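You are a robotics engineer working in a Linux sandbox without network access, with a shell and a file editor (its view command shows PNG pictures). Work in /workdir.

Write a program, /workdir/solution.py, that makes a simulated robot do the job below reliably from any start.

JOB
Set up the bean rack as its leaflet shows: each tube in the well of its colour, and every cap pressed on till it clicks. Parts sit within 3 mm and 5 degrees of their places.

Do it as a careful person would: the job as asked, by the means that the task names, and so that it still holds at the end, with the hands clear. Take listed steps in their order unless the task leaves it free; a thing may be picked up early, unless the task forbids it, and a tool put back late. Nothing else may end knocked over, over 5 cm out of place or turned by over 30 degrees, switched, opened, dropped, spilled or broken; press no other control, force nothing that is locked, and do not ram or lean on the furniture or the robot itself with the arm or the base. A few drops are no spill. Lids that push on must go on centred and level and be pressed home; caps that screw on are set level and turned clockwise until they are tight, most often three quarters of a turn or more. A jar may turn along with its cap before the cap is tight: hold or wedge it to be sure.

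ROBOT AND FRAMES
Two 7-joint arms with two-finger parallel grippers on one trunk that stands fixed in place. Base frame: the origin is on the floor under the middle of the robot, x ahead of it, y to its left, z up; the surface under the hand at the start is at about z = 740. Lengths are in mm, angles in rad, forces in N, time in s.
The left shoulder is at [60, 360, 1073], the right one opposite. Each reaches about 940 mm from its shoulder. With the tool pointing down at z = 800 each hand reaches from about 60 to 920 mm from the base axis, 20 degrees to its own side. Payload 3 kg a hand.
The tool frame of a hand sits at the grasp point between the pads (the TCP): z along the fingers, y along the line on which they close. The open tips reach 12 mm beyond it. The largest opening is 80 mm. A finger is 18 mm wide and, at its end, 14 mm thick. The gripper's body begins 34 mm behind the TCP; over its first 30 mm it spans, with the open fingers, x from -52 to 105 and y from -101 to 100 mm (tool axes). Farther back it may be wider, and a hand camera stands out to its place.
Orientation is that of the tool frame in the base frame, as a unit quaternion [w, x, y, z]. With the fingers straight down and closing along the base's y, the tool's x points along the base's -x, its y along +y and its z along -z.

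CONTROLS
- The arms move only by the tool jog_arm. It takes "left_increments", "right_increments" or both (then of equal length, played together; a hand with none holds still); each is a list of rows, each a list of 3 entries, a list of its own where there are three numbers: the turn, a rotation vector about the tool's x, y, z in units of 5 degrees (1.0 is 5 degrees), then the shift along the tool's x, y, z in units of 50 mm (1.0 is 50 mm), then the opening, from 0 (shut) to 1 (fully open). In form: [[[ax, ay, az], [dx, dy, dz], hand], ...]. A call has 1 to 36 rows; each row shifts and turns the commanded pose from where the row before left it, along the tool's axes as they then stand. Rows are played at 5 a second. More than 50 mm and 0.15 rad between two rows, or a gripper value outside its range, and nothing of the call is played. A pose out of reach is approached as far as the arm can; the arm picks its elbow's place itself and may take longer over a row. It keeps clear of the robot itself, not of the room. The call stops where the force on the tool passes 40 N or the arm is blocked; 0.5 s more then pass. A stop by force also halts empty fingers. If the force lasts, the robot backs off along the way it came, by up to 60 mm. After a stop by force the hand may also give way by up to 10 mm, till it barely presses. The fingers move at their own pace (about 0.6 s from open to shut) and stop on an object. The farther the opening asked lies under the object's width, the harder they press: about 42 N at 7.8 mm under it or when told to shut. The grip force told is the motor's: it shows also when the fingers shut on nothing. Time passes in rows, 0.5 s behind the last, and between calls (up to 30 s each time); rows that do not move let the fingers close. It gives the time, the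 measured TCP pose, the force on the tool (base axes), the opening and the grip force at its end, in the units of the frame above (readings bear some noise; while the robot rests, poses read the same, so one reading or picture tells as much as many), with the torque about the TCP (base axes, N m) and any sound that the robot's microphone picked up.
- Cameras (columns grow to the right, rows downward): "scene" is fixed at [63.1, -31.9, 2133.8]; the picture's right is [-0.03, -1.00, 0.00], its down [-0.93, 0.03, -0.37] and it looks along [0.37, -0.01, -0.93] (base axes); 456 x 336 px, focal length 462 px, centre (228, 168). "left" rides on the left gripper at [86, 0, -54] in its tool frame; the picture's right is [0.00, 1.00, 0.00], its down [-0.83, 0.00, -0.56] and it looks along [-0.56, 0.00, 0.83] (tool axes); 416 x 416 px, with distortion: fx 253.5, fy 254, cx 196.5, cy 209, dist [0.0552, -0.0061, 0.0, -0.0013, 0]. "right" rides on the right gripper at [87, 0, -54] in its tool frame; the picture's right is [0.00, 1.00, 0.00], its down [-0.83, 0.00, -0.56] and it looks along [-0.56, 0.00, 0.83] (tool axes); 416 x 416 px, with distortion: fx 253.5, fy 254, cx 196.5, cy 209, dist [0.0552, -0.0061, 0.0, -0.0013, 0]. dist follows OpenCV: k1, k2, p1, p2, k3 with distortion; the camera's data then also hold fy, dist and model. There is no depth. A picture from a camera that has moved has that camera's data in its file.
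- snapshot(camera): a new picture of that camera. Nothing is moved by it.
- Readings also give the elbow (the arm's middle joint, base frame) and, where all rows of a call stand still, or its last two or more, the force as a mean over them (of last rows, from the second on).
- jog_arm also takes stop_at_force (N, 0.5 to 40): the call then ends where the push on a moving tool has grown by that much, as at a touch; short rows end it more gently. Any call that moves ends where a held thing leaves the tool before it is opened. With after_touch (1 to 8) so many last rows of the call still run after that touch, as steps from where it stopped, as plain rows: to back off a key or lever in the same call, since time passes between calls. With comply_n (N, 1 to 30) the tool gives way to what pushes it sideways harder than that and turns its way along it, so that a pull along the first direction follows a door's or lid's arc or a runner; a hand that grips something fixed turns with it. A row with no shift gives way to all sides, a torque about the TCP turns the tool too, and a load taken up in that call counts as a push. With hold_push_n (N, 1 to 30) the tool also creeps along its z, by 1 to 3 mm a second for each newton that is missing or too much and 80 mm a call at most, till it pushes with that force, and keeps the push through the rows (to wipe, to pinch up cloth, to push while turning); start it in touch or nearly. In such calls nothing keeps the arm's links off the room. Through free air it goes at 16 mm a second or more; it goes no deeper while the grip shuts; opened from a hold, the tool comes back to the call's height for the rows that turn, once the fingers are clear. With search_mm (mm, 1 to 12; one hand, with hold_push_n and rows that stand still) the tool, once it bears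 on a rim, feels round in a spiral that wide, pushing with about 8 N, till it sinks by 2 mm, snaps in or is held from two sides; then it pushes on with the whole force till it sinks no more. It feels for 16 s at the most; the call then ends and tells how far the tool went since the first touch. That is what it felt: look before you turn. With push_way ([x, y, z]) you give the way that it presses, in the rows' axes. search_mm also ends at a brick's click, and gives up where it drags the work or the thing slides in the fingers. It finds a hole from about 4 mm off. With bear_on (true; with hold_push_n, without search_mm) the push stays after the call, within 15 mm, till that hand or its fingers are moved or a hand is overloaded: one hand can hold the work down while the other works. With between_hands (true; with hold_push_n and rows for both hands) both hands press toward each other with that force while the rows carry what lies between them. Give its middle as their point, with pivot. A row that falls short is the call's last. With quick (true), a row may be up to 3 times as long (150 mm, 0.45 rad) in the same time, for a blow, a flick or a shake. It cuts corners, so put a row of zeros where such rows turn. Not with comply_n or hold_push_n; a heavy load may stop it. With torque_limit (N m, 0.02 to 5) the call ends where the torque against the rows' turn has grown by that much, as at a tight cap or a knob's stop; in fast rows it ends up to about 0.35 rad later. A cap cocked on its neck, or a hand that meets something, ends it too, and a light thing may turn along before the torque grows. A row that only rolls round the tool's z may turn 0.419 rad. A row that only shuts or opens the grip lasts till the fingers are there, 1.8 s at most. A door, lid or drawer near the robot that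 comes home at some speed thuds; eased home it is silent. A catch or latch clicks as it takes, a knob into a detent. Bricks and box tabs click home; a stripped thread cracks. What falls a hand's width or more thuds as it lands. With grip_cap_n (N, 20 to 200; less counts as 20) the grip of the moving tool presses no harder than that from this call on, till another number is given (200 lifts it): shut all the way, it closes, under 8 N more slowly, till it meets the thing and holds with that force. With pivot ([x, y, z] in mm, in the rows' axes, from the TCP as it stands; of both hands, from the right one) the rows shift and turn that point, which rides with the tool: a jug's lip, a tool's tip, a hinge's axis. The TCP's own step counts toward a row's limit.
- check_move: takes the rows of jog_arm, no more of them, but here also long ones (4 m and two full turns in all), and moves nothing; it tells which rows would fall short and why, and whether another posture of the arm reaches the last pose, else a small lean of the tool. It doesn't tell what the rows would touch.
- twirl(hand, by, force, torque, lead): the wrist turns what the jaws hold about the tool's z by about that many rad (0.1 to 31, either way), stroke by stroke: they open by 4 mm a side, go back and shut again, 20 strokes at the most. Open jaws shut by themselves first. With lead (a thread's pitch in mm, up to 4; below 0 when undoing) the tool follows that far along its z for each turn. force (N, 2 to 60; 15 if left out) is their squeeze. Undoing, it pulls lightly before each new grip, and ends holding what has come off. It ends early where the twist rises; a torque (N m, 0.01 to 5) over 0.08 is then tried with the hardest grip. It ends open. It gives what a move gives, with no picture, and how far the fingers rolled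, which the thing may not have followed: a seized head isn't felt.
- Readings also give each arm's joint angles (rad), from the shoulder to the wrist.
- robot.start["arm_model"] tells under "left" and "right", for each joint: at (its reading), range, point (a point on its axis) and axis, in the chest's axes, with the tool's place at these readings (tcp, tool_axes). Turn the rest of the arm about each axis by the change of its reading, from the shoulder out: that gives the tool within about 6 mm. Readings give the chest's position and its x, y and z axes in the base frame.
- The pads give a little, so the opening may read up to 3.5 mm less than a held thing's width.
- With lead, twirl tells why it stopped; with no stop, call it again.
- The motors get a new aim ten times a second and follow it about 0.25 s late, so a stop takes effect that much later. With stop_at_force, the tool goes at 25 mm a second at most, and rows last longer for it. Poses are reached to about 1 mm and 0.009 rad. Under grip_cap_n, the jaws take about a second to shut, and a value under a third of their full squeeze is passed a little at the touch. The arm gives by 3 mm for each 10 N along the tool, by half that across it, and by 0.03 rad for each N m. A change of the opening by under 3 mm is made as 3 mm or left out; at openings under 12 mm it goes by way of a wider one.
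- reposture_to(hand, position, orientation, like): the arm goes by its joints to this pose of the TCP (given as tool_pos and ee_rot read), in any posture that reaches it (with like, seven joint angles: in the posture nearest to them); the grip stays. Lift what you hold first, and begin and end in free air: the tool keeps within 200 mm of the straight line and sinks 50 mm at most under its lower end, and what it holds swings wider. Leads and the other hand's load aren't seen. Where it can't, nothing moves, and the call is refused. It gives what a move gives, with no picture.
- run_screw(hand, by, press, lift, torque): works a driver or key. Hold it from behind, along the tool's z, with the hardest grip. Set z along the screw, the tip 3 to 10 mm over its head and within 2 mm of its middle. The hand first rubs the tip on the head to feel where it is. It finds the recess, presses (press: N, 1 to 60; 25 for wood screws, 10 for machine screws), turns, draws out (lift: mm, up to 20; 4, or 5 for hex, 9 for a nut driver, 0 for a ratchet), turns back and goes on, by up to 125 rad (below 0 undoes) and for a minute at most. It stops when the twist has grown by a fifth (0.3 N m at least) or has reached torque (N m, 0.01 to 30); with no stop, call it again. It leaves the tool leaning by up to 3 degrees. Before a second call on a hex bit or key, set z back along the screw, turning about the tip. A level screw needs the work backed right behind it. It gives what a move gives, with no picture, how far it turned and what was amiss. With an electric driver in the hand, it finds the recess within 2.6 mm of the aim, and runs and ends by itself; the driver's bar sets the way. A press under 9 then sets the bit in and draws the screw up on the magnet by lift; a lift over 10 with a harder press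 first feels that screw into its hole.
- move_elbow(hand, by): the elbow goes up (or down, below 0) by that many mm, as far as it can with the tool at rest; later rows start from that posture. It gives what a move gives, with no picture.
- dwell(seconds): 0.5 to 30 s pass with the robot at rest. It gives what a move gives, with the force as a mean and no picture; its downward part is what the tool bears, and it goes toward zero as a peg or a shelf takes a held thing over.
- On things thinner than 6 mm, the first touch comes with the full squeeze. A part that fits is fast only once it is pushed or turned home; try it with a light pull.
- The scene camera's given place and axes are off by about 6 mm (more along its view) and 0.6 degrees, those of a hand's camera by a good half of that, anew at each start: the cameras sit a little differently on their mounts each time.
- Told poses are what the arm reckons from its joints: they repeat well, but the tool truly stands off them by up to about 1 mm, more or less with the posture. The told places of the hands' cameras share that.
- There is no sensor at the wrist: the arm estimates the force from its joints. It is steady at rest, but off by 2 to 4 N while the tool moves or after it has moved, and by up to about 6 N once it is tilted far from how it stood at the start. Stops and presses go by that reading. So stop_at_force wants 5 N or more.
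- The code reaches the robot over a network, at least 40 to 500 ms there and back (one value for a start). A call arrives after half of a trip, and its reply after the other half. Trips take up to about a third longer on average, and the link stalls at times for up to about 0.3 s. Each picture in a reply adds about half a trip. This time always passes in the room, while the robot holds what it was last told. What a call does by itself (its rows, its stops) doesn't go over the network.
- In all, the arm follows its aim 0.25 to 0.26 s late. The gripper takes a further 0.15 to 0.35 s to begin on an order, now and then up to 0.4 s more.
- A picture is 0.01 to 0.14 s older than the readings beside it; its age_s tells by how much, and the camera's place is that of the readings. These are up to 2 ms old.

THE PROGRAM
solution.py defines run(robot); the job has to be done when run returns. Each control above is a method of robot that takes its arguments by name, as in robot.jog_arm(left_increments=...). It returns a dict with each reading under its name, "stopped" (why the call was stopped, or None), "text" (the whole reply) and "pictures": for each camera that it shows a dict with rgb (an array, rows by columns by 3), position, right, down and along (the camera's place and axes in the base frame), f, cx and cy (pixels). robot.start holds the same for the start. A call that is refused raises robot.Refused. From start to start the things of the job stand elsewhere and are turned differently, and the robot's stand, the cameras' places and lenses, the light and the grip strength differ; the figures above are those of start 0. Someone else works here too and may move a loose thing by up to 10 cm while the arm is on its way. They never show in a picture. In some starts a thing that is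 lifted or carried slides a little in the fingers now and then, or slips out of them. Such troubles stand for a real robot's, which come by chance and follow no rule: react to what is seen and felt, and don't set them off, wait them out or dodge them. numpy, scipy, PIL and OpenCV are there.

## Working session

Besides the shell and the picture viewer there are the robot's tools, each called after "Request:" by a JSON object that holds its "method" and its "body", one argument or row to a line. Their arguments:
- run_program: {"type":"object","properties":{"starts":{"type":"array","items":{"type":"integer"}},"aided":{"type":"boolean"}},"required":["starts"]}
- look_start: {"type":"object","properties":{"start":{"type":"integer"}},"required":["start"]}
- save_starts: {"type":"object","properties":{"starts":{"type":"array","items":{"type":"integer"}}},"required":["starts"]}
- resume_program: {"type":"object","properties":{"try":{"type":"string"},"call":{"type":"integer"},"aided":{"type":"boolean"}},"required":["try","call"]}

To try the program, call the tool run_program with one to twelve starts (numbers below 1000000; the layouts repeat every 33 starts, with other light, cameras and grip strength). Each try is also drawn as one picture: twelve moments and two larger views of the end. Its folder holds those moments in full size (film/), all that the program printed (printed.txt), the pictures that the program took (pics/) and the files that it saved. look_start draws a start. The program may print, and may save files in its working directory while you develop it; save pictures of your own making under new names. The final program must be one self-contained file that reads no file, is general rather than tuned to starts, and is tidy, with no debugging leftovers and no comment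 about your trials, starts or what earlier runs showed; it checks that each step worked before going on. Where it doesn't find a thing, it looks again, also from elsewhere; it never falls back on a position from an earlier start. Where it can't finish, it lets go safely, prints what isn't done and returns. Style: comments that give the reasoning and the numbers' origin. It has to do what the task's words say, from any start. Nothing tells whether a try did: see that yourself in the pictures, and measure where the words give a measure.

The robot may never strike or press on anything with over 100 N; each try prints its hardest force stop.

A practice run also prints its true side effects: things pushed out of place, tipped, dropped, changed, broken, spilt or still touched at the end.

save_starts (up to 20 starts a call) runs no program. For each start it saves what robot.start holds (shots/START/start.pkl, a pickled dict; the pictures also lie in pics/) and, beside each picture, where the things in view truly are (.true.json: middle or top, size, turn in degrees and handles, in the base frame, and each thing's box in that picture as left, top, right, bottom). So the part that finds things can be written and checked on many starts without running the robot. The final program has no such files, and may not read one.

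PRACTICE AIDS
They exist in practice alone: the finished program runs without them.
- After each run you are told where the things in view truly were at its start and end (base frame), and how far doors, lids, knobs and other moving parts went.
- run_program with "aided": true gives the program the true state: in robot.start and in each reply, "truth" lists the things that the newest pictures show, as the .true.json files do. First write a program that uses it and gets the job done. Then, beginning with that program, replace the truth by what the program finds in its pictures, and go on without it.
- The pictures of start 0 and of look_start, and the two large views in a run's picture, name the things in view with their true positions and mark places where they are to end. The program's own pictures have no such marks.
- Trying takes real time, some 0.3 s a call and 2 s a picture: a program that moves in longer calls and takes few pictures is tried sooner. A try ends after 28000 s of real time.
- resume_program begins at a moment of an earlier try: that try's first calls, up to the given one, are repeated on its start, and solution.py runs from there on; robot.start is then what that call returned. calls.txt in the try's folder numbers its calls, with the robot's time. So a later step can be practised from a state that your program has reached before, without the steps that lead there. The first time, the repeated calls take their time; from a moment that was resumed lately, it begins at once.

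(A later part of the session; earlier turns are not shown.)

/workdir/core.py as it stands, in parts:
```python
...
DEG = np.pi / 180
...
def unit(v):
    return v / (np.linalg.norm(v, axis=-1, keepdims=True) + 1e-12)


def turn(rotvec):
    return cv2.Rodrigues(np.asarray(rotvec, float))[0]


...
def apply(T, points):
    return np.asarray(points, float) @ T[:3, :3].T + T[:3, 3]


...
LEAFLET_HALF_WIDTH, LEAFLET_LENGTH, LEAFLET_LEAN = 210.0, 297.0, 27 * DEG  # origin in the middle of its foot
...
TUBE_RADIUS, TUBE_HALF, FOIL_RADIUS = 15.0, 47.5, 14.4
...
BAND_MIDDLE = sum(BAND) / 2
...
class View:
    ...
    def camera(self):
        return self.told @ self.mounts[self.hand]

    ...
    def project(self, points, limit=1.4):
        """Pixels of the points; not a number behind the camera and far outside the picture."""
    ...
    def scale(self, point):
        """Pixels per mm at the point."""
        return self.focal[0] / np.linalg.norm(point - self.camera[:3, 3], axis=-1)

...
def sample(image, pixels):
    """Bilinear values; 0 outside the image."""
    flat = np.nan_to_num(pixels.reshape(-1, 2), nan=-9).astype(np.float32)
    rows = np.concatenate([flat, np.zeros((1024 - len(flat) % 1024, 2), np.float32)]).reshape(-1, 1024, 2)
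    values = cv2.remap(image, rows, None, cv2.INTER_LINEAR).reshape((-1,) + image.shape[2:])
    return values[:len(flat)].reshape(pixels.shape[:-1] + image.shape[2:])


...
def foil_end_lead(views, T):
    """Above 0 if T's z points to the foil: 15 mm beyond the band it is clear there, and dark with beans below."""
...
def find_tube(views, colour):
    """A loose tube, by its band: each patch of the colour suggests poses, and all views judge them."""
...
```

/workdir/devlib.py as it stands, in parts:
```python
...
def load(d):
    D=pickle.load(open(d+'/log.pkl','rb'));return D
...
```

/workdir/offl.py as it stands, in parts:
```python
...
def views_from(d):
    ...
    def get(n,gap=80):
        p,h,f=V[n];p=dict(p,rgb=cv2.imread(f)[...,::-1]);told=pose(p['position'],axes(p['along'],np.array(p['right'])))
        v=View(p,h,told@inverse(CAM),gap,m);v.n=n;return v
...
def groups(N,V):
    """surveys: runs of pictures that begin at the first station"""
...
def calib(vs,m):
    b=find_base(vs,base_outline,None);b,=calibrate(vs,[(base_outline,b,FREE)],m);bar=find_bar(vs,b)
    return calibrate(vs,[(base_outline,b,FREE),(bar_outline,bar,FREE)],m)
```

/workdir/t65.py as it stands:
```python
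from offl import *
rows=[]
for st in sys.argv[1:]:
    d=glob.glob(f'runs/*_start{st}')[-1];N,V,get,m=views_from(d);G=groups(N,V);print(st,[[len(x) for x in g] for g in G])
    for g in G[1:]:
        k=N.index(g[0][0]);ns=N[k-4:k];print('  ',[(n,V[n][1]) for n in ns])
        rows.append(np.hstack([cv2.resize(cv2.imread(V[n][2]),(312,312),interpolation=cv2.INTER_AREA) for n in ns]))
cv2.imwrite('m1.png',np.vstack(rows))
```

View /workdir/m1.png

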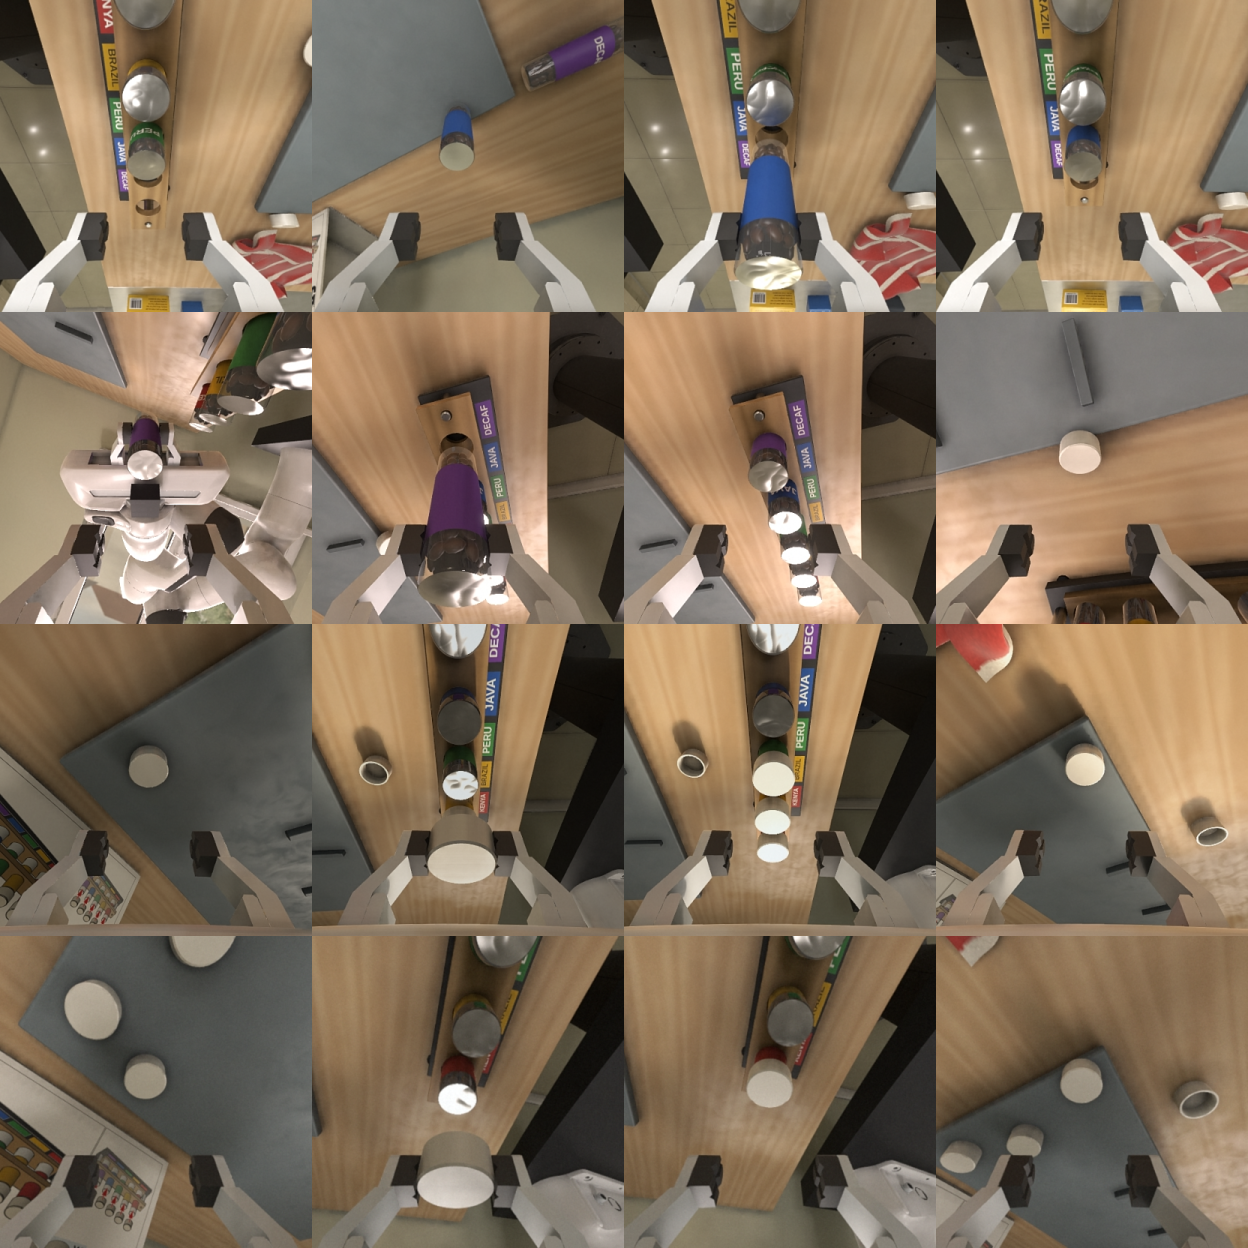

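```bash
cd /workdir; export OMP_NUM_THREADS=1; cat > t71.py <<'EOF'
from offl import *
best=[]
for st,(x,y,a) in {1091:(892,-294,-89),1082:(909,-214,-88),1085:(899,-182,-89),1113:(910,-245,-89)}.items():
    d=f'runs/036_start{st}';N,V,get,m=views_from(d)
    R=turn(Z*a*DEG);up=np.array([0,np.sin(LEAFLET_LEAN),np.cos(LEAFLET_LEAN)])
    u,w=np.meshgrid(np.arange(-215,215,.5),np.arange(140,-140,-.5))
    P=np.array([x,y,873.])+(u[...,None]*X+w[...,None]*up)@R.T
    for n in N:
        v=get(n);p=v.project(P[::20,::20]);ok=sample(v.free,p)>.5
        best.append((ok.mean()*v.scale(np.array([x,y,873.]))*abs(unit(v.camera[:3,3]-(x,y,873))@R@np.cross(X,up)),ok.mean(),st,n,V[n][2],v,P))
best.sort(key=lambda b:-b[0]);print([(round(b[0],2),round(b[1],2),b[2],b[3]) for b in best[:6]])
out=[]
for b in best[:2]:
    p=b[5].project(b[6]).astype(np.float32);out.append(cv2.remap(cv2.imread(b[4]),p[...,0],p[...,1],cv2.INTER_CUBIC))
cv2.imwrite('m1.png',np.vstack(out))
EOF
python3 t71.py
```

```text
[(np.float64(0.39), np.float64(0.57), 1091, 25), (np.float64(0.38), np.float64(0.59), 1085, 25), (np.float64(0.38), np.float64(0.59), 1085, 313), (np.float64(0.38), np.float64(0.59), 1085, 251), (np.float64(0.38), np.float64(0.59), 1085, 189), (np.float64(0.37), np.float64(0.56), 1113, 183)]
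```

View /workdir/m1.png

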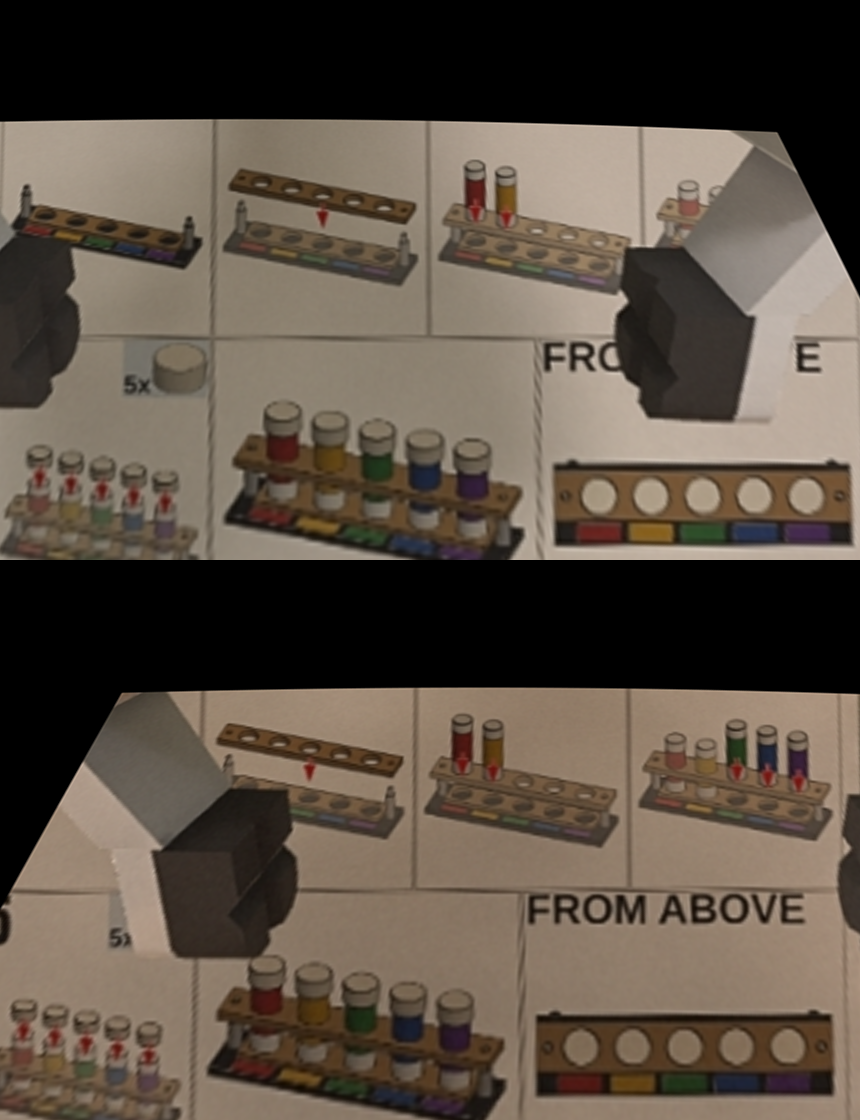

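```bash
cd /workdir; export OMP_NUM_THREADS=1; python3 t65.py 1085 1089 1113; for s in 1085 1089 1113; do echo == $s; cat runs/036_start$s/printed.txt; grep -in "thud\|left the\|slid" runs/036_start$s/calls.txt | cut -c1-200 | head; done
```

```text
1085 [[14, 0], [14, 0], [14, 0], [14, 14]]
   [(147, 'left'), (154, 'left'), (161, 'left'), (163, 'left')]
   [(208, 'left'), (215, 'left'), (222, 'left'), (224, 'left')]
   [(275, 'right'), (277, 'left'), (287, 'left'), (293, 'left')]
1089 [[14, 0], [14, 0]]
   [(250, 'right'), (256, 'right'), (268, 'right'), (271, 'left')]
1113 [[14, 0], [14, 0], [14, 0]]
   [(146, 'left'), (148, 'left'), (155, 'left'), (162, 'left')]
   [(269, 'right'), (276, 'right'), (287, 'right'), (289, 'right')]
== 1085
Trouble: the blue tube has left the fingers
Trouble: the purple tube has left the fingers
Trouble: the purple tube does not seem to sit right
The rack is set up, and all five caps have clicked.
== 1089
Trouble: the cap for the purple tube has left the fingers
The rack is set up, and all five caps have clicked.
== 1113
Trouble: the blue tube does not seem to sit right
Trouble: the fingers missed the cap for the blue tube
The rack is set up, and all five caps have clicked.
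```

View /workdir/m1.png

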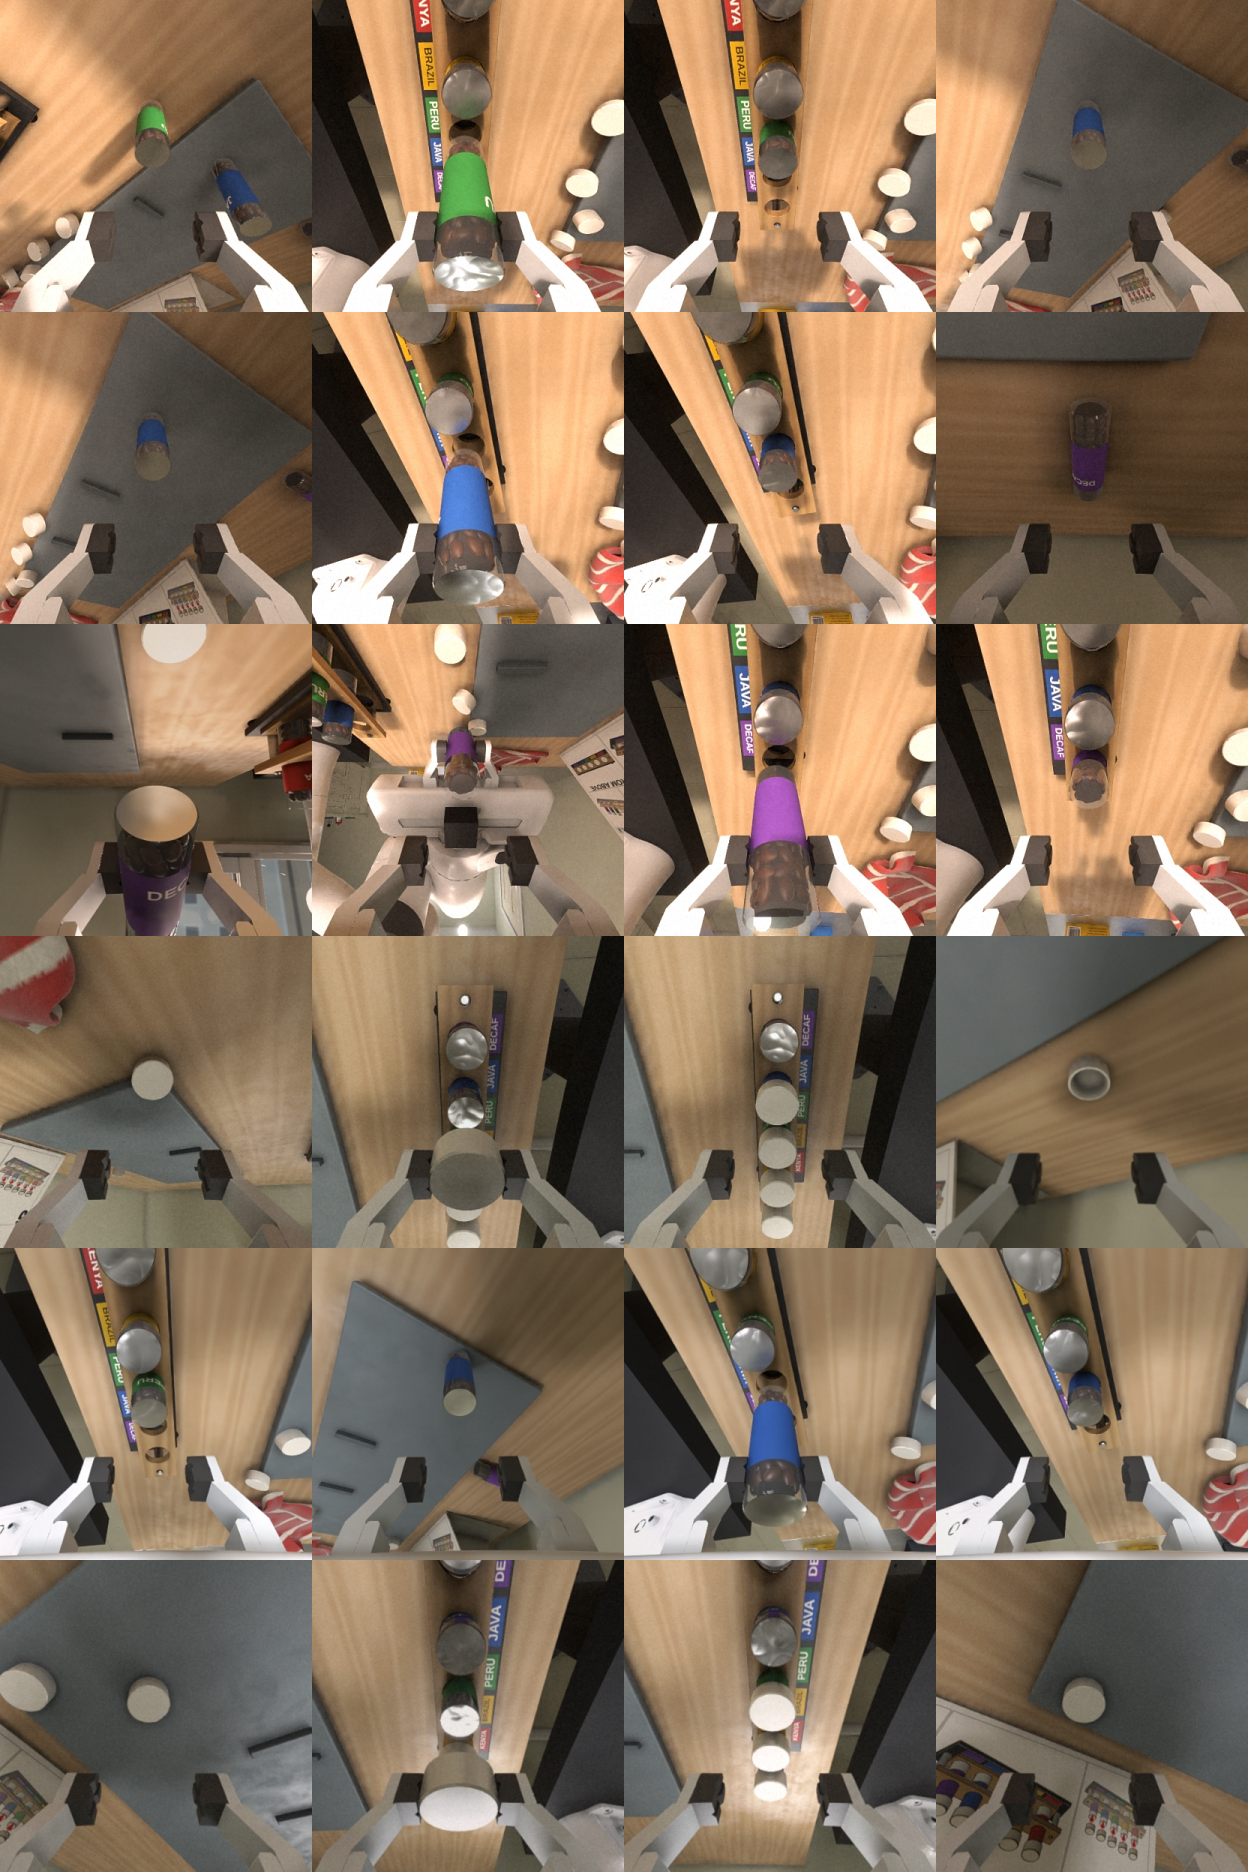

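```bash
cd /workdir; export OMP_NUM_THREADS=1; cat > t72.py <<'EOF'
from offl import *
d=glob.glob(f'runs/*_start{sys.argv[1]}')[-1];N,V,get,m=views_from(d);G=groups(N,V);tour={n for g in G for x in g for n in x}
ns=[n for n in N if int(sys.argv[2])<=n<=int(sys.argv[3]) and n not in tour][:20];print([(n,V[n][1]) for n in ns])
ims=[]
for n in ns:
    im=cv2.resize(cv2.imread(V[n][2]),(312,312),interpolation=cv2.INTER_AREA);cv2.putText(im,f'{n} {V[n][1]}',(4,20),0,.6,(0,255,255),2);ims.append(im)
ims+=[ims[0]*0]*(-len(ims)%5)
cv2.imwrite('m1.png',np.vstack([np.hstack(ims[k:k+5]) for k in range(0,len(ims),5)]))
EOF
python3 t72.py 1085 224 400; sed -n 224,232p runs/036_start1085/calls.txt | cut -c1-220
```

```text
[(224, 'left'), (264, 'right'), (266, 'right'), (269, 'right'), (275, 'right'), (277, 'left'), (287, 'left'), (293, 'left'), (326, 'right'), (328, 'right'), (362, 'right'), (365, 'right'), (367, 'right'), (373, 'right'), (375, 'left'), (384, 'left'), (393, 'left'), (395, 'left')]
224 485.6 s snapshot
225 488.6 s jog_arm
226 488.7 s snapshot
227 498.0 s jog_arm
228 498.1 s snapshot
229 500.5 s jog_arm
230 500.6 s snapshot
231 512.7 s jog_arm
232 512.9 s snapshot
```

View /workdir/m1.png

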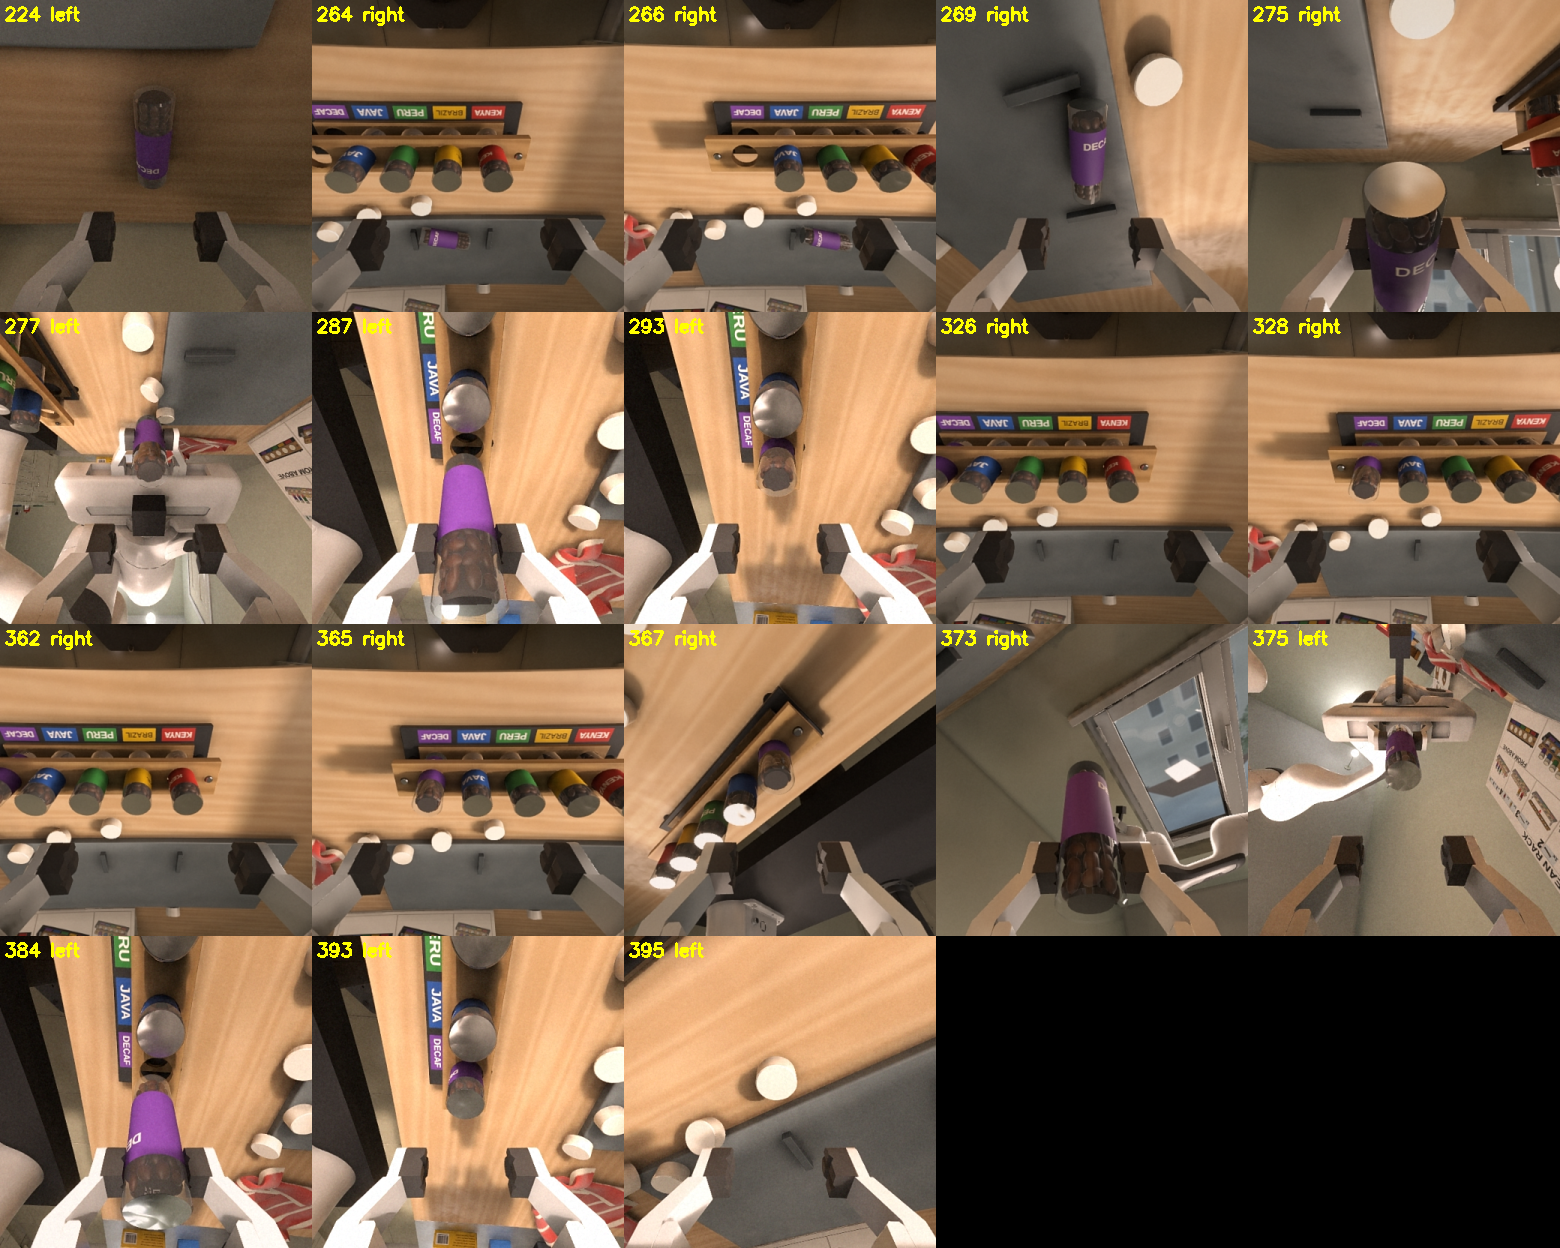

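```bash
cd /workdir; export OMP_NUM_THREADS=1; cat offl.py; grep -n "class Tube" -A60 src/e_room.py; grep -n "def tube_outline" -A32 src/c_vision.py; grep -n "^BAND\|^TUBE" src/a_parts.py; grep -n "class View" -A50 src/c_vision.py
```

```text
from devlib import *
import os
CAM=pose((86.5,0,-54),axes([-.56,0,.83],Y))
def views_from(d):
    m={h:np.eye(4) for h in HANDS};V={}
    for f in glob.glob(d+'/pics/*.json'):
        n,h=os.path.basename(f)[:-5].split('_')
        if h not in HANDS or int(n)==0: continue
        p=json.load(open(f));V[int(n)]=(p,h,f[:-4]+'png')
    def get(n,gap=80):
        p,h,f=V[n];p=dict(p,rgb=cv2.imread(f)[...,::-1]);told=pose(p['position'],axes(p['along'],np.array(p['right'])))
        v=View(p,h,told@inverse(CAM),gap,m);v.n=n;return v
    return sorted(V),V,get,m
def groups(N,V):
    """surveys: runs of pictures that begin at the first station"""
    def at(n,st,h):
        p,hh,_=V[n];s=SIDE[h];x,y,z,yaw,t=st
        return hh==h and np.linalg.norm((tool_pose((x,s*y,z),s*yaw*DEG,t*DEG)@CAM)[:3,3]-p['position'])<8
    G=[]
    for n in N:
        if at(n,TOURS[0][0],'left'): G.append([[],[]])
        for k in (0,1):
            if G and any(at(n,st,h) for st in TOURS[k] for h in HANDS): G[-1][k].append(n)
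    return G
def calib(vs,m):
    b=find_base(vs,base_outline,None);b,=calibrate(vs,[(base_outline,b,FREE)],m);bar=find_bar(vs,b)
    return calibrate(vs,[(base_outline,b,FREE),(bar_outline,bar,FREE)],m)
208:class Tube(Part):
209-    boxes, is_round = [((-TUBE_RADIUS, -TUBE_RADIUS, -TUBE_HALF), (TUBE_RADIUS, TUBE_RADIUS, TUBE_HALF))], True
210-    width, entry, hover = 2 * TUBE_RADIUS, BAR_SEAT[2, 3] + WELL_DEPTH, 75.0
211-    seated_share, slid_share = 0.35, 0.78
212-
213-    def __init__(self, colour):
214-        super().__init__(colour + " tube")
215-        self.colour, self.outline, self.turned = colour, tube_outline(colour, foil=True), False
216-        self.seated_outline = tube_outline(colour, foil=True, in_rack=True)
217-
218-    def resting(self, R):
219-        return super().resting(R) if abs(R[2, 2]) > 0.7 else on_its_side(R)
220-
221-    def holds(self):
222-        """From an end, or from the side. There the camera had best be away from the end that is handed over."""
223-        return [((slant / 15) ** 2, 90 - 90 * end + slant, Z * end * (TUBE_HALF - 15), 0)
224-                for end in (1, -1) for slant in SLANTS] + [
225-            (cost + back / 4 + (side > 0) + max(0, abs(slant) - 24) / 3, side * 90 + slant, Z * z, back)
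226-            for cost, z in ((0, 0), (0.5, -14), (1.5, -28), (6, 14), (7, 28))
227-            for side in (-1, 1) for slant in SLANTS + (-36, 36, -48, 48) for back in (0, 2, 5)]
228-
229-
230-class Cap(Part):
231-    boxes, is_round = [((-CAP_RADIUS, -CAP_RADIUS, -CAP_HALF), (CAP_RADIUS, CAP_RADIUS, CAP_HALF))], True
232-    width, entry, hover = 2 * CAP_RADIUS, 2 * CAP_HALF - 4, 62.0
233-    outline = seated_outline = staticmethod(cap_outline)
234-    # A bare tube's end matches up to half of its outline, and so do the fingers' edges.
235-    seated_share, held_share, slid_share = 0.6, 0.7, 0.85
236-
237-    def __init__(self, tube):
238-        super().__init__(f"cap for the {tube.name}")
239-        self.tube, self.clicked = tube, False
240-
241-    def held_outline(self, eye):
242-        return cap_outline(eye, "any")  # in the hand's shadow it may be darker than what lies behind it
243-
244-    def holds(self):
245-        """With the TCP 5.5 mm short of its middle, the tips stay 2.5 mm over what it stands on."""
246-        return [((((slant + 90) % 180 - 90) / 15) ** 2 + (back - 5.5) / 3, slant, 0 * Z, back)
247-                for slant in range(-180, 180, 6) for back in (5.5, 7.5, 10)]
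248-
249-    def grasps(self):
250-        """Where it lies on its side along something tall, it can still be pinched by its ends, over the rim.
251-
252-        That costs more than any other hold, as it is only good for laying the cap down elsewhere.
253-        """
254-        return super().grasps() + [(45, self.uphill() @ spin @ pose(X * (CAP_BORE - 2), axes(-X, side * Y)))
255-                                   for spin in self.spins() for side in (-1, 1)]
256-
257-    def by_its_ends(self, grip):
258-        return abs(grip[1, 2]) > 0.7
259-
260-    def span(self, grip):
261-        return 2 * CAP_HALF if self.by_its_ends(grip) else self.width
262-
263-    def pinched_axes(self, grip):
264-        return Z if self.by_its_ends(grip) else X + Y
265-
266-    def resting(self, R):
267-        return on_its_side(R) if self.hand and self.by_its_ends(self.grip) else super().resting(R)
268-
166:def tube_outline(colour, foil=False, in_rack=False):
167-    def outline(eye):
168-        lowest = 4 if in_rack else BAND[0]  # the bar's upper face lies 2 mm over a seated tube's middle
169-        pieces = [flanks(eye, TUBE_RADIUS, np.linspace(lowest + 4, BAND[1] - 4, 10), colour)]
170-        for z, way in zip(BAND, (-Z, Z)):
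171-            points, tangents, radial = ring(TUBE_RADIUS, z, 32)
172-            square_on = (unit(eye - points) * radial).sum(1) > 0.15
173-            pieces.append(only((points, tangents, np.tile(way, (32, 1))), square_on & (z >= lowest), colour))
174-        if foil and eye[2] > TUBE_HALF + 15:
175-            pieces.append(ring(FOIL_RADIUS, TUBE_HALF, 32) + ("any",))
176-        return pieces
177-    return outline
178-
179-
180-def cap_outline(eye, edge="white"):
181-    """The rim turned to the eye, the far rim where the wall is in sight, the flanks, and the bore's near side."""
182-    up = np.sign(eye[2])
183-    near, far = ring(CAP_RADIUS, up * CAP_HALF, 36), ring(CAP_RADIUS, -up * CAP_HALF, 36)
184-    points, tangents, ways = bore = ring(CAP_BORE, -CAP_HALF)
185-    return [only(near, ~faces(near, eye), edge), only(near, faces(near, eye), "any" if up > 0 else "fall"),
186-            only(far, faces(far, eye), edge), flanks(eye, CAP_RADIUS, (-5, 0, 5), edge),
187-            only((points, tangents, -ways), faces(bore, eye) & (up < 0), "fall")]
188-
189-
190-def edge_strength(view, pixels, kind):
191-    """How much of an edge of this kind lies at each place of the search lines (0.5 px apart)."""
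192-    slope = gaussian_filter1d(sample(view.rgb, pixels), 1.6, axis=1, order=1, mode="nearest") * 2
193-    if kind == "fall":
194-        return -slope.mean(2)
195-    if kind == "white":  # against wood, blue falls the most; against the grey board, red does
196-        return np.maximum(-slope[..., 2], np.maximum(-slope[..., 0], slope[..., 0] - slope[..., 2]))
197-    strength = np.sqrt((slope ** 2).mean(2))
198-    if kind in PAINT:
28:TUBE_RADIUS, TUBE_HALF, FOIL_RADIUS = 15.0, 47.5, 14.4
29:BAND = (-22.5, 30.5)
30:BAND_MIDDLE = sum(BAND) / 2
32:TUBE_REVERSED = pose(2 * BAND_MIDDLE * Z) @ REVERSED  # the same band with the foil at its other end
12:class View:
13-    """One picture of a hand camera, with the maps that the searches read."""
14-
15-    def __init__(self, picture, hand, tool, gap, mounts):
16-        self.hand, self.tool, self.mounts = hand, tool, mounts
17-        self.told = pose(picture["position"], axes(picture["along"], np.array(picture["right"])))
18-        self.focal = np.array([picture["f"], picture.get("fy", picture["f"])])
19-        self.centre = np.array([picture["cx"], picture["cy"]])
20-        self.dist = np.array(picture.get("dist", np.zeros(5)), float)
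21-        self.rgb = picture["rgb"].astype(np.float32)
22-        smooth = cv2.GaussianBlur(self.rgb, (0, 0), 0.8)
23-        hue, saturation, _ = cv2.split(cv2.cvtColor((smooth + 3) / 258, cv2.COLOR_RGB2HSV))
24-        self.light = np.log(smooth.mean(2) + 8)
25-        self.red, self.blue = np.log(smooth[..., 0] + 8), np.log(smooth[..., 2] + 8)
26-        self.glare = ramp(smooth.min(2), 235, 254)  # 1 where the picture is blown out
27-        self.paint = {name: ramp(np.abs((hue - middle + 180) % 360 - 180), spread + 3, spread - 3)
28-                      * ramp(saturation, least - 0.07, least + 0.03)
29-                      for name, (middle, spread, least) in PAINT.items()}
30-        self.wood = ramp(np.abs(hue - 32), 22, 16) * ramp(saturation, 0.2, 0.3) * ramp(saturation, 0.75, 0.68)
31-        self.free = np.zeros(self.light.shape, np.float32)
32-        self.free[2:-2, 2:-2] = 1
33-        for box in hand_boxes(gap)[:6]:
34-            # 2 mm of margin, but none on the pads' side, where a held thing shows
35-            self.hide(apply(tool, corners(box + [[-2, 0, -1], [2, 0, 0]])))
36-
37-    @property
38-    def camera(self):
39-        return self.told @ self.mounts[self.hand]
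40-
41-    def hide(self, points):
42-        """Takes the picture of a convex body out of use."""
43-        pixels = self.project(points, limit=3)
44-        pixels = pixels[np.isfinite(pixels).all(1)]
45-        if len(pixels):
46-            cv2.fillConvexPoly(self.free, cv2.convexHull(np.round(pixels).astype(np.int32)), 0)
47-
48-    def without(self, bodies):
49-        """A copy with these convex bodies out of use."""
50-        view = copy.copy(self)
51-        view.free = self.free.copy()
52-        for points in bodies:
53-            view.hide(points)
54-        return view
55-
56-    def project(self, points, limit=1.4):
57-        """Pixels of the points; not a number behind the camera and far outside the picture."""
58-        local = apply(inverse(self.camera), points)
59-        xy = local[..., :2] / np.where(local[..., 2:] > 10, local[..., 2:], np.nan)
60-        x, y = xy[..., 0], xy[..., 1]
61-        k1, k2, p1, p2, k3 = self.dist
62-        r2 = x * x + y * y
```

```bash
cd /workdir; export OMP_NUM_THREADS=1; grep -ln "foil_end_lead\|shows_foil" t*.py; cat > t73.py <<'EOF'
from offl import *
d='runs/036_start1085';N,V,get,m=views_from(d);G=groups(N,V)
calib([get(n) for n in G[0][0]],m)
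vs=[get(n) for n in G[2][0]]
T=find_tube(vs,'purple');print(T[:3,3],T[:3,2].round(2).tolist(),'lead',foil_end_lead(vs,T))
ims=[]
for v in vs+[get(269)]:
    l=foil_end_lead([v],T)
    if l:
        p=v.project(apply(T,Z*BAND_MIDDLE)[None])[0];print(v.n,round(l,2),round(v.scale(T[:3,3]),2))
        im=cv2.resize(v.rgb[...,::-1].astype(np.uint8),None,fx=3,fy=3,interpolation=cv2.INTER_CUBIC)
        for z in (TUBE_HALF,):
            q=v.project(apply(T,Z*z)[None])[0]*3+1;cv2.circle(im,tuple(q.astype(int).tolist()),3,(0,255,0),-1)
        im=cv2.getRectSubPix(im,(380,380),tuple((p*3).tolist()));im=(255*(im/255)**.7).astype(np.uint8);cv2.putText(im,f'{v.n} {l:.2f}',(4,20),0,.6,(0,255,255),2);ims.append(im)
ims+=[ims[0]*0]*(-len(ims)%4)
cv2.imwrite('m1.png',np.vstack([np.hstack(ims[k:k+4]) for k in range(0,len(ims),4)]))
EOF
python3 t73.py
```

```text
t.py
[543.3  28.6 769.8] [0.27, 0.96, -0.01] lead 0.12111089273710555
232 0.02 0.54
236 -0.0 0.54
238 -0.19 0.74
240 -0.01 0.75
242 0.08 0.89
249 0.48 0.51
253 -0.18 0.49
255 0.14 0.7
257 0.45 0.7
260 0.33 0.89
269 0.54 1.53
```

View /workdir/m1.png

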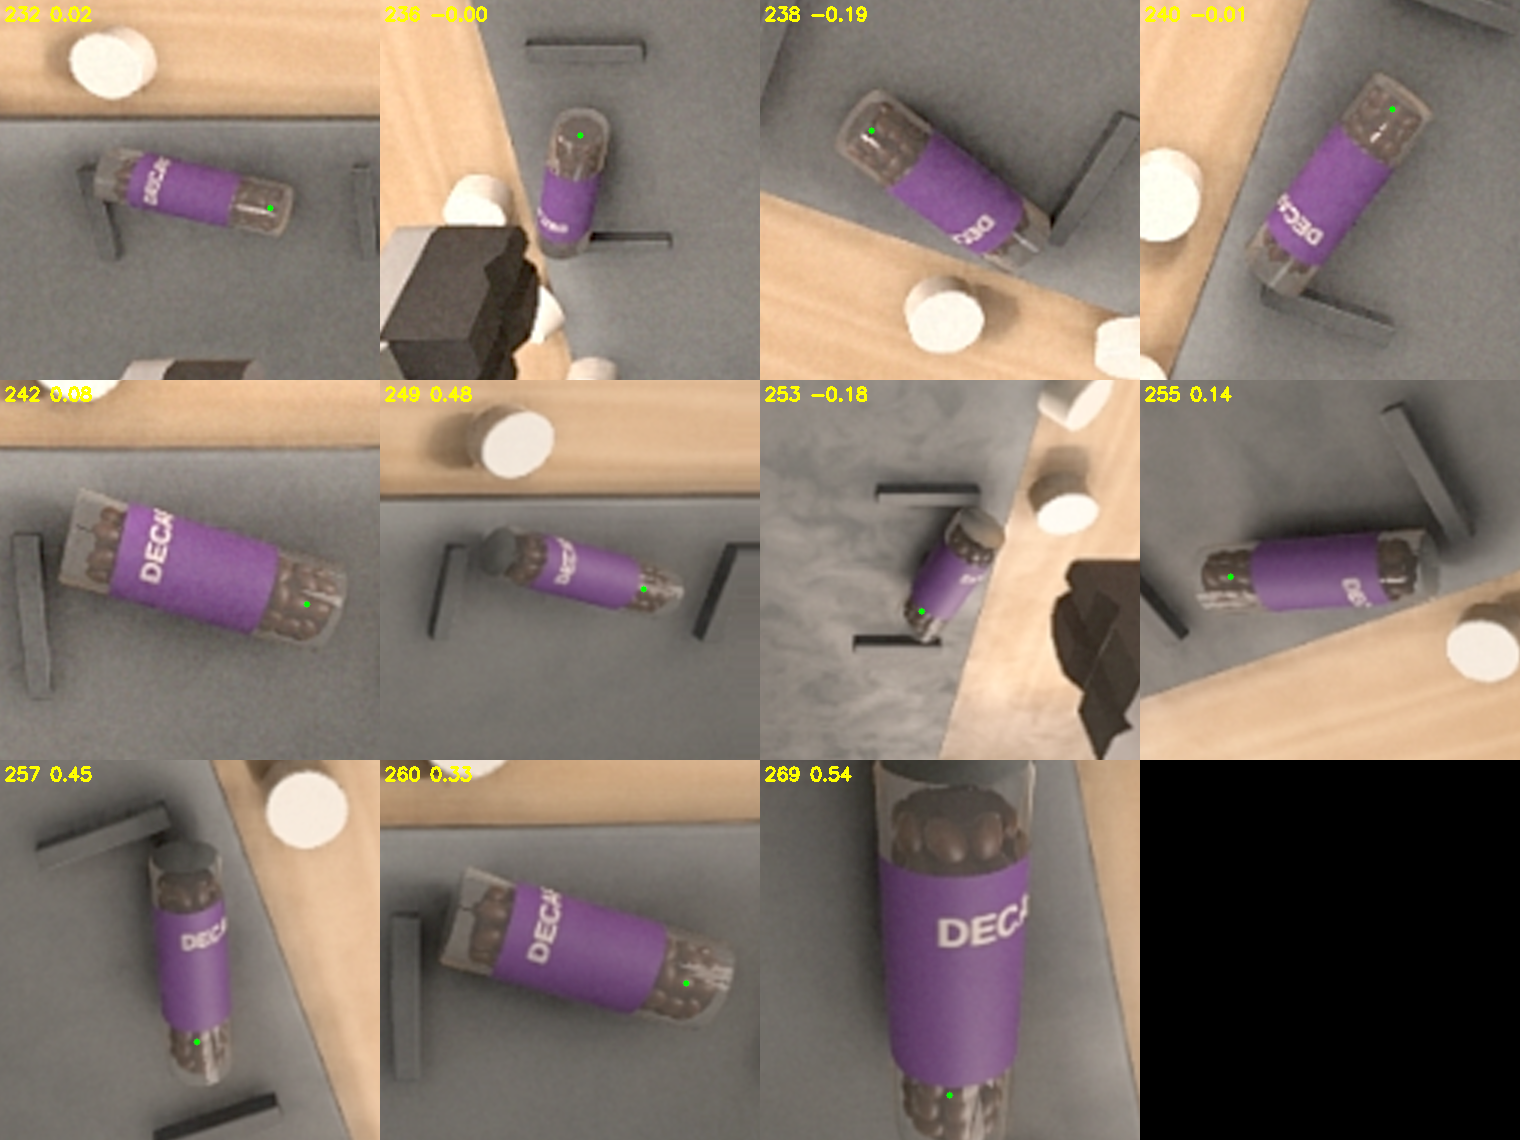

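```bash
cd /workdir; export OMP_NUM_THREADS=1; cat capeval.py | head -20; cat mktube.py | head -30; python3 - <<'EOF'
import pickle,numpy as np
TT=pickle.load(open('/workdir/tubetruth.pkl','rb'))
L=[(n,c,t['centre'],t['tilt']) for n in TT for c,t in TT[n].items() if 60<t['tilt']<120 and 700<t['centre'][2]<800]
print(len(L),len({(c,tuple(np.round(np.array(p)/5))) for n,c,p,_ in L}))
print([x for x in L if x[2][2]>760])
print(next(iter(TT[0].values())) if 0 in TT else None)
EOF
grep -l "tube has left" runs/*/printed.txt | tr '\n' ' '
```

```text
from devlib import *
import multiprocessing as mp,os
cv2.setNumThreads(1)
def setup(n,gains=(1,1)):
    s=pickle.load(open(f'capset/{n:03}.pkl','rb'));vs=[]
    for l in s['views']:
        p=dict(l['picture']);g=gains[HANDS.index(l['hand'])];rgb=cv2.imdecode(p['rgb'],1).astype(np.float32)
        p['rgb']=np.clip(rgb*g,0,255).astype(np.uint8);vs.append(View(p,l['hand'],l['tool'],l['gap'],s['mounts']))
    r=room_of(s)
    for c in r.caps:
        if not c.seated: c.T=None
    if 'board' not in s:
        v0=[mk(dict(l,mounts=s['mounts'])) for l in s['views']];s['board']=find_board(v0);s['leaflet']=None if s['board'] is None else find_leaflet(v0,s['board'])
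        pickle.dump(s,open(f'capset/{n:03}.pkl','wb'))
    r.board,r.leaflet=s['board'],s['leaflet']
    return s,vs,r
def loose(s):
    out=[]
    for t in s['caps']:
        if 700<t['centre'][2]<800 and all(np.linalg.norm(np.subtract(t['centre'],u['centre']))>15 for u in out): out.append(t)
from devlib import *
idx={}
for n in range(241):
    s=pickle.load(open(f'capset/{n:03}.pkl','rb'));idx[(s['d'],s['k'])]=n
out={}
for d in sorted({d for d,_ in idx}):
    try: L=load(d)['log'];i=k=0
    except Exception: continue
    while i<len(L):
        if L[i]['tag']!='tour': i+=1;continue
        j=i
        while j<len(L) and L[j]['tag']=='tour': j+=1
        if j-i>=12 and j<len(L):
            ii=[n for n in range(i,j) if L[n]['tool'][2,3]>980][:22 if j-i>=22 else 14];tb={}
            for n in ii:
                for t in L[n]['truth']:
                    if 'bean tube' in t['name']: tb[t['name'].split()[0]]=t
            if (d,k) in idx: out[idx[(d,k)]]=tb
            k+=1
        i=j
pickle.dump(out,open('tubetruth.pkl','wb'));print(len(out),out[0])
211 76
[(68, 'green', [532.0, 106.0, 771.0], 90), (69, 'green', [532.0, 106.0, 771.0], 90), (86, 'yellow', [626.0, 313.0, 766.0], 104), (100, 'yellow', [570.0, 184.0, 771.0], 90), (120, 'green', [675.0, -232.0, 771.0], 90), (121, 'green', [567.0, -53.0, 771.0], 90), (126, 'green', [651.0, 267.0, 771.0], 90), (134, 'yellow', [653.0, -5.0, 771.0], 90), (136, 'blue', [674.0, 303.0, 771.0], 90), (228, 'yellow', [701.0, -201.0, 771.0], 90)]
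{'name': 'red bean tube', 'centre': [550.0, 281.0, 804.0], 'size': [30.0, 30.0, 95.0], 'yaw': -173.0, 'tilt': 0, 'foot_top_z': [756.0, 851.0]}
runs/017_start66/printed.txt runs/017_start69/printed.txt runs/017_start75/printed.txt runs/018_start82/printed.txt runs/018_start87/printed.txt runs/019_start90/printed.txt runs/019_start91/printed.txt runs/019_start92/printed.txt runs/019_start93/printed.txt runs/019_start94/printed.txt runs/019_start95/printed.txt runs/019_start96/printed.txt runs/020_start123/printed.txt runs/021_start101/printed.txt runs/021_start103/printed.txt runs/022_start113/printed.txt runs/022_start120/printed.txt runs/023_start1022/printed.txt runs/027_start990/printed.txt runs/027_start991/printed.txt runs/028_start1007/printed.txt runs/028_start1010/printed.txt runs/028_start1011/printed.txt runs/028_start1012/printed.txt runs/029_start1012/printed.txt runs/030_start165/printed.txt runs/030_start168/printed.txt runs/030_start171/printed.txt runs/030_start174/printed.txt runs/030_start177/printed.txt runs/030_start180/printed.txt runs/030_start183/printed.txt runs/030_start186/printed.txt runs/033_start1046/printed.txt runs/033_start1049/printed.txt runs/033_start1050/printed.txt runs/033_start1051/printed.txt runs/034_start1027/printed.txt runs/034_start1031/printed.txt runs/035_start1041/printed.txt runs/035_start1043/printed.txt runs/036_start1085/printed.txt runs/036_start1089/printed.txt 
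```

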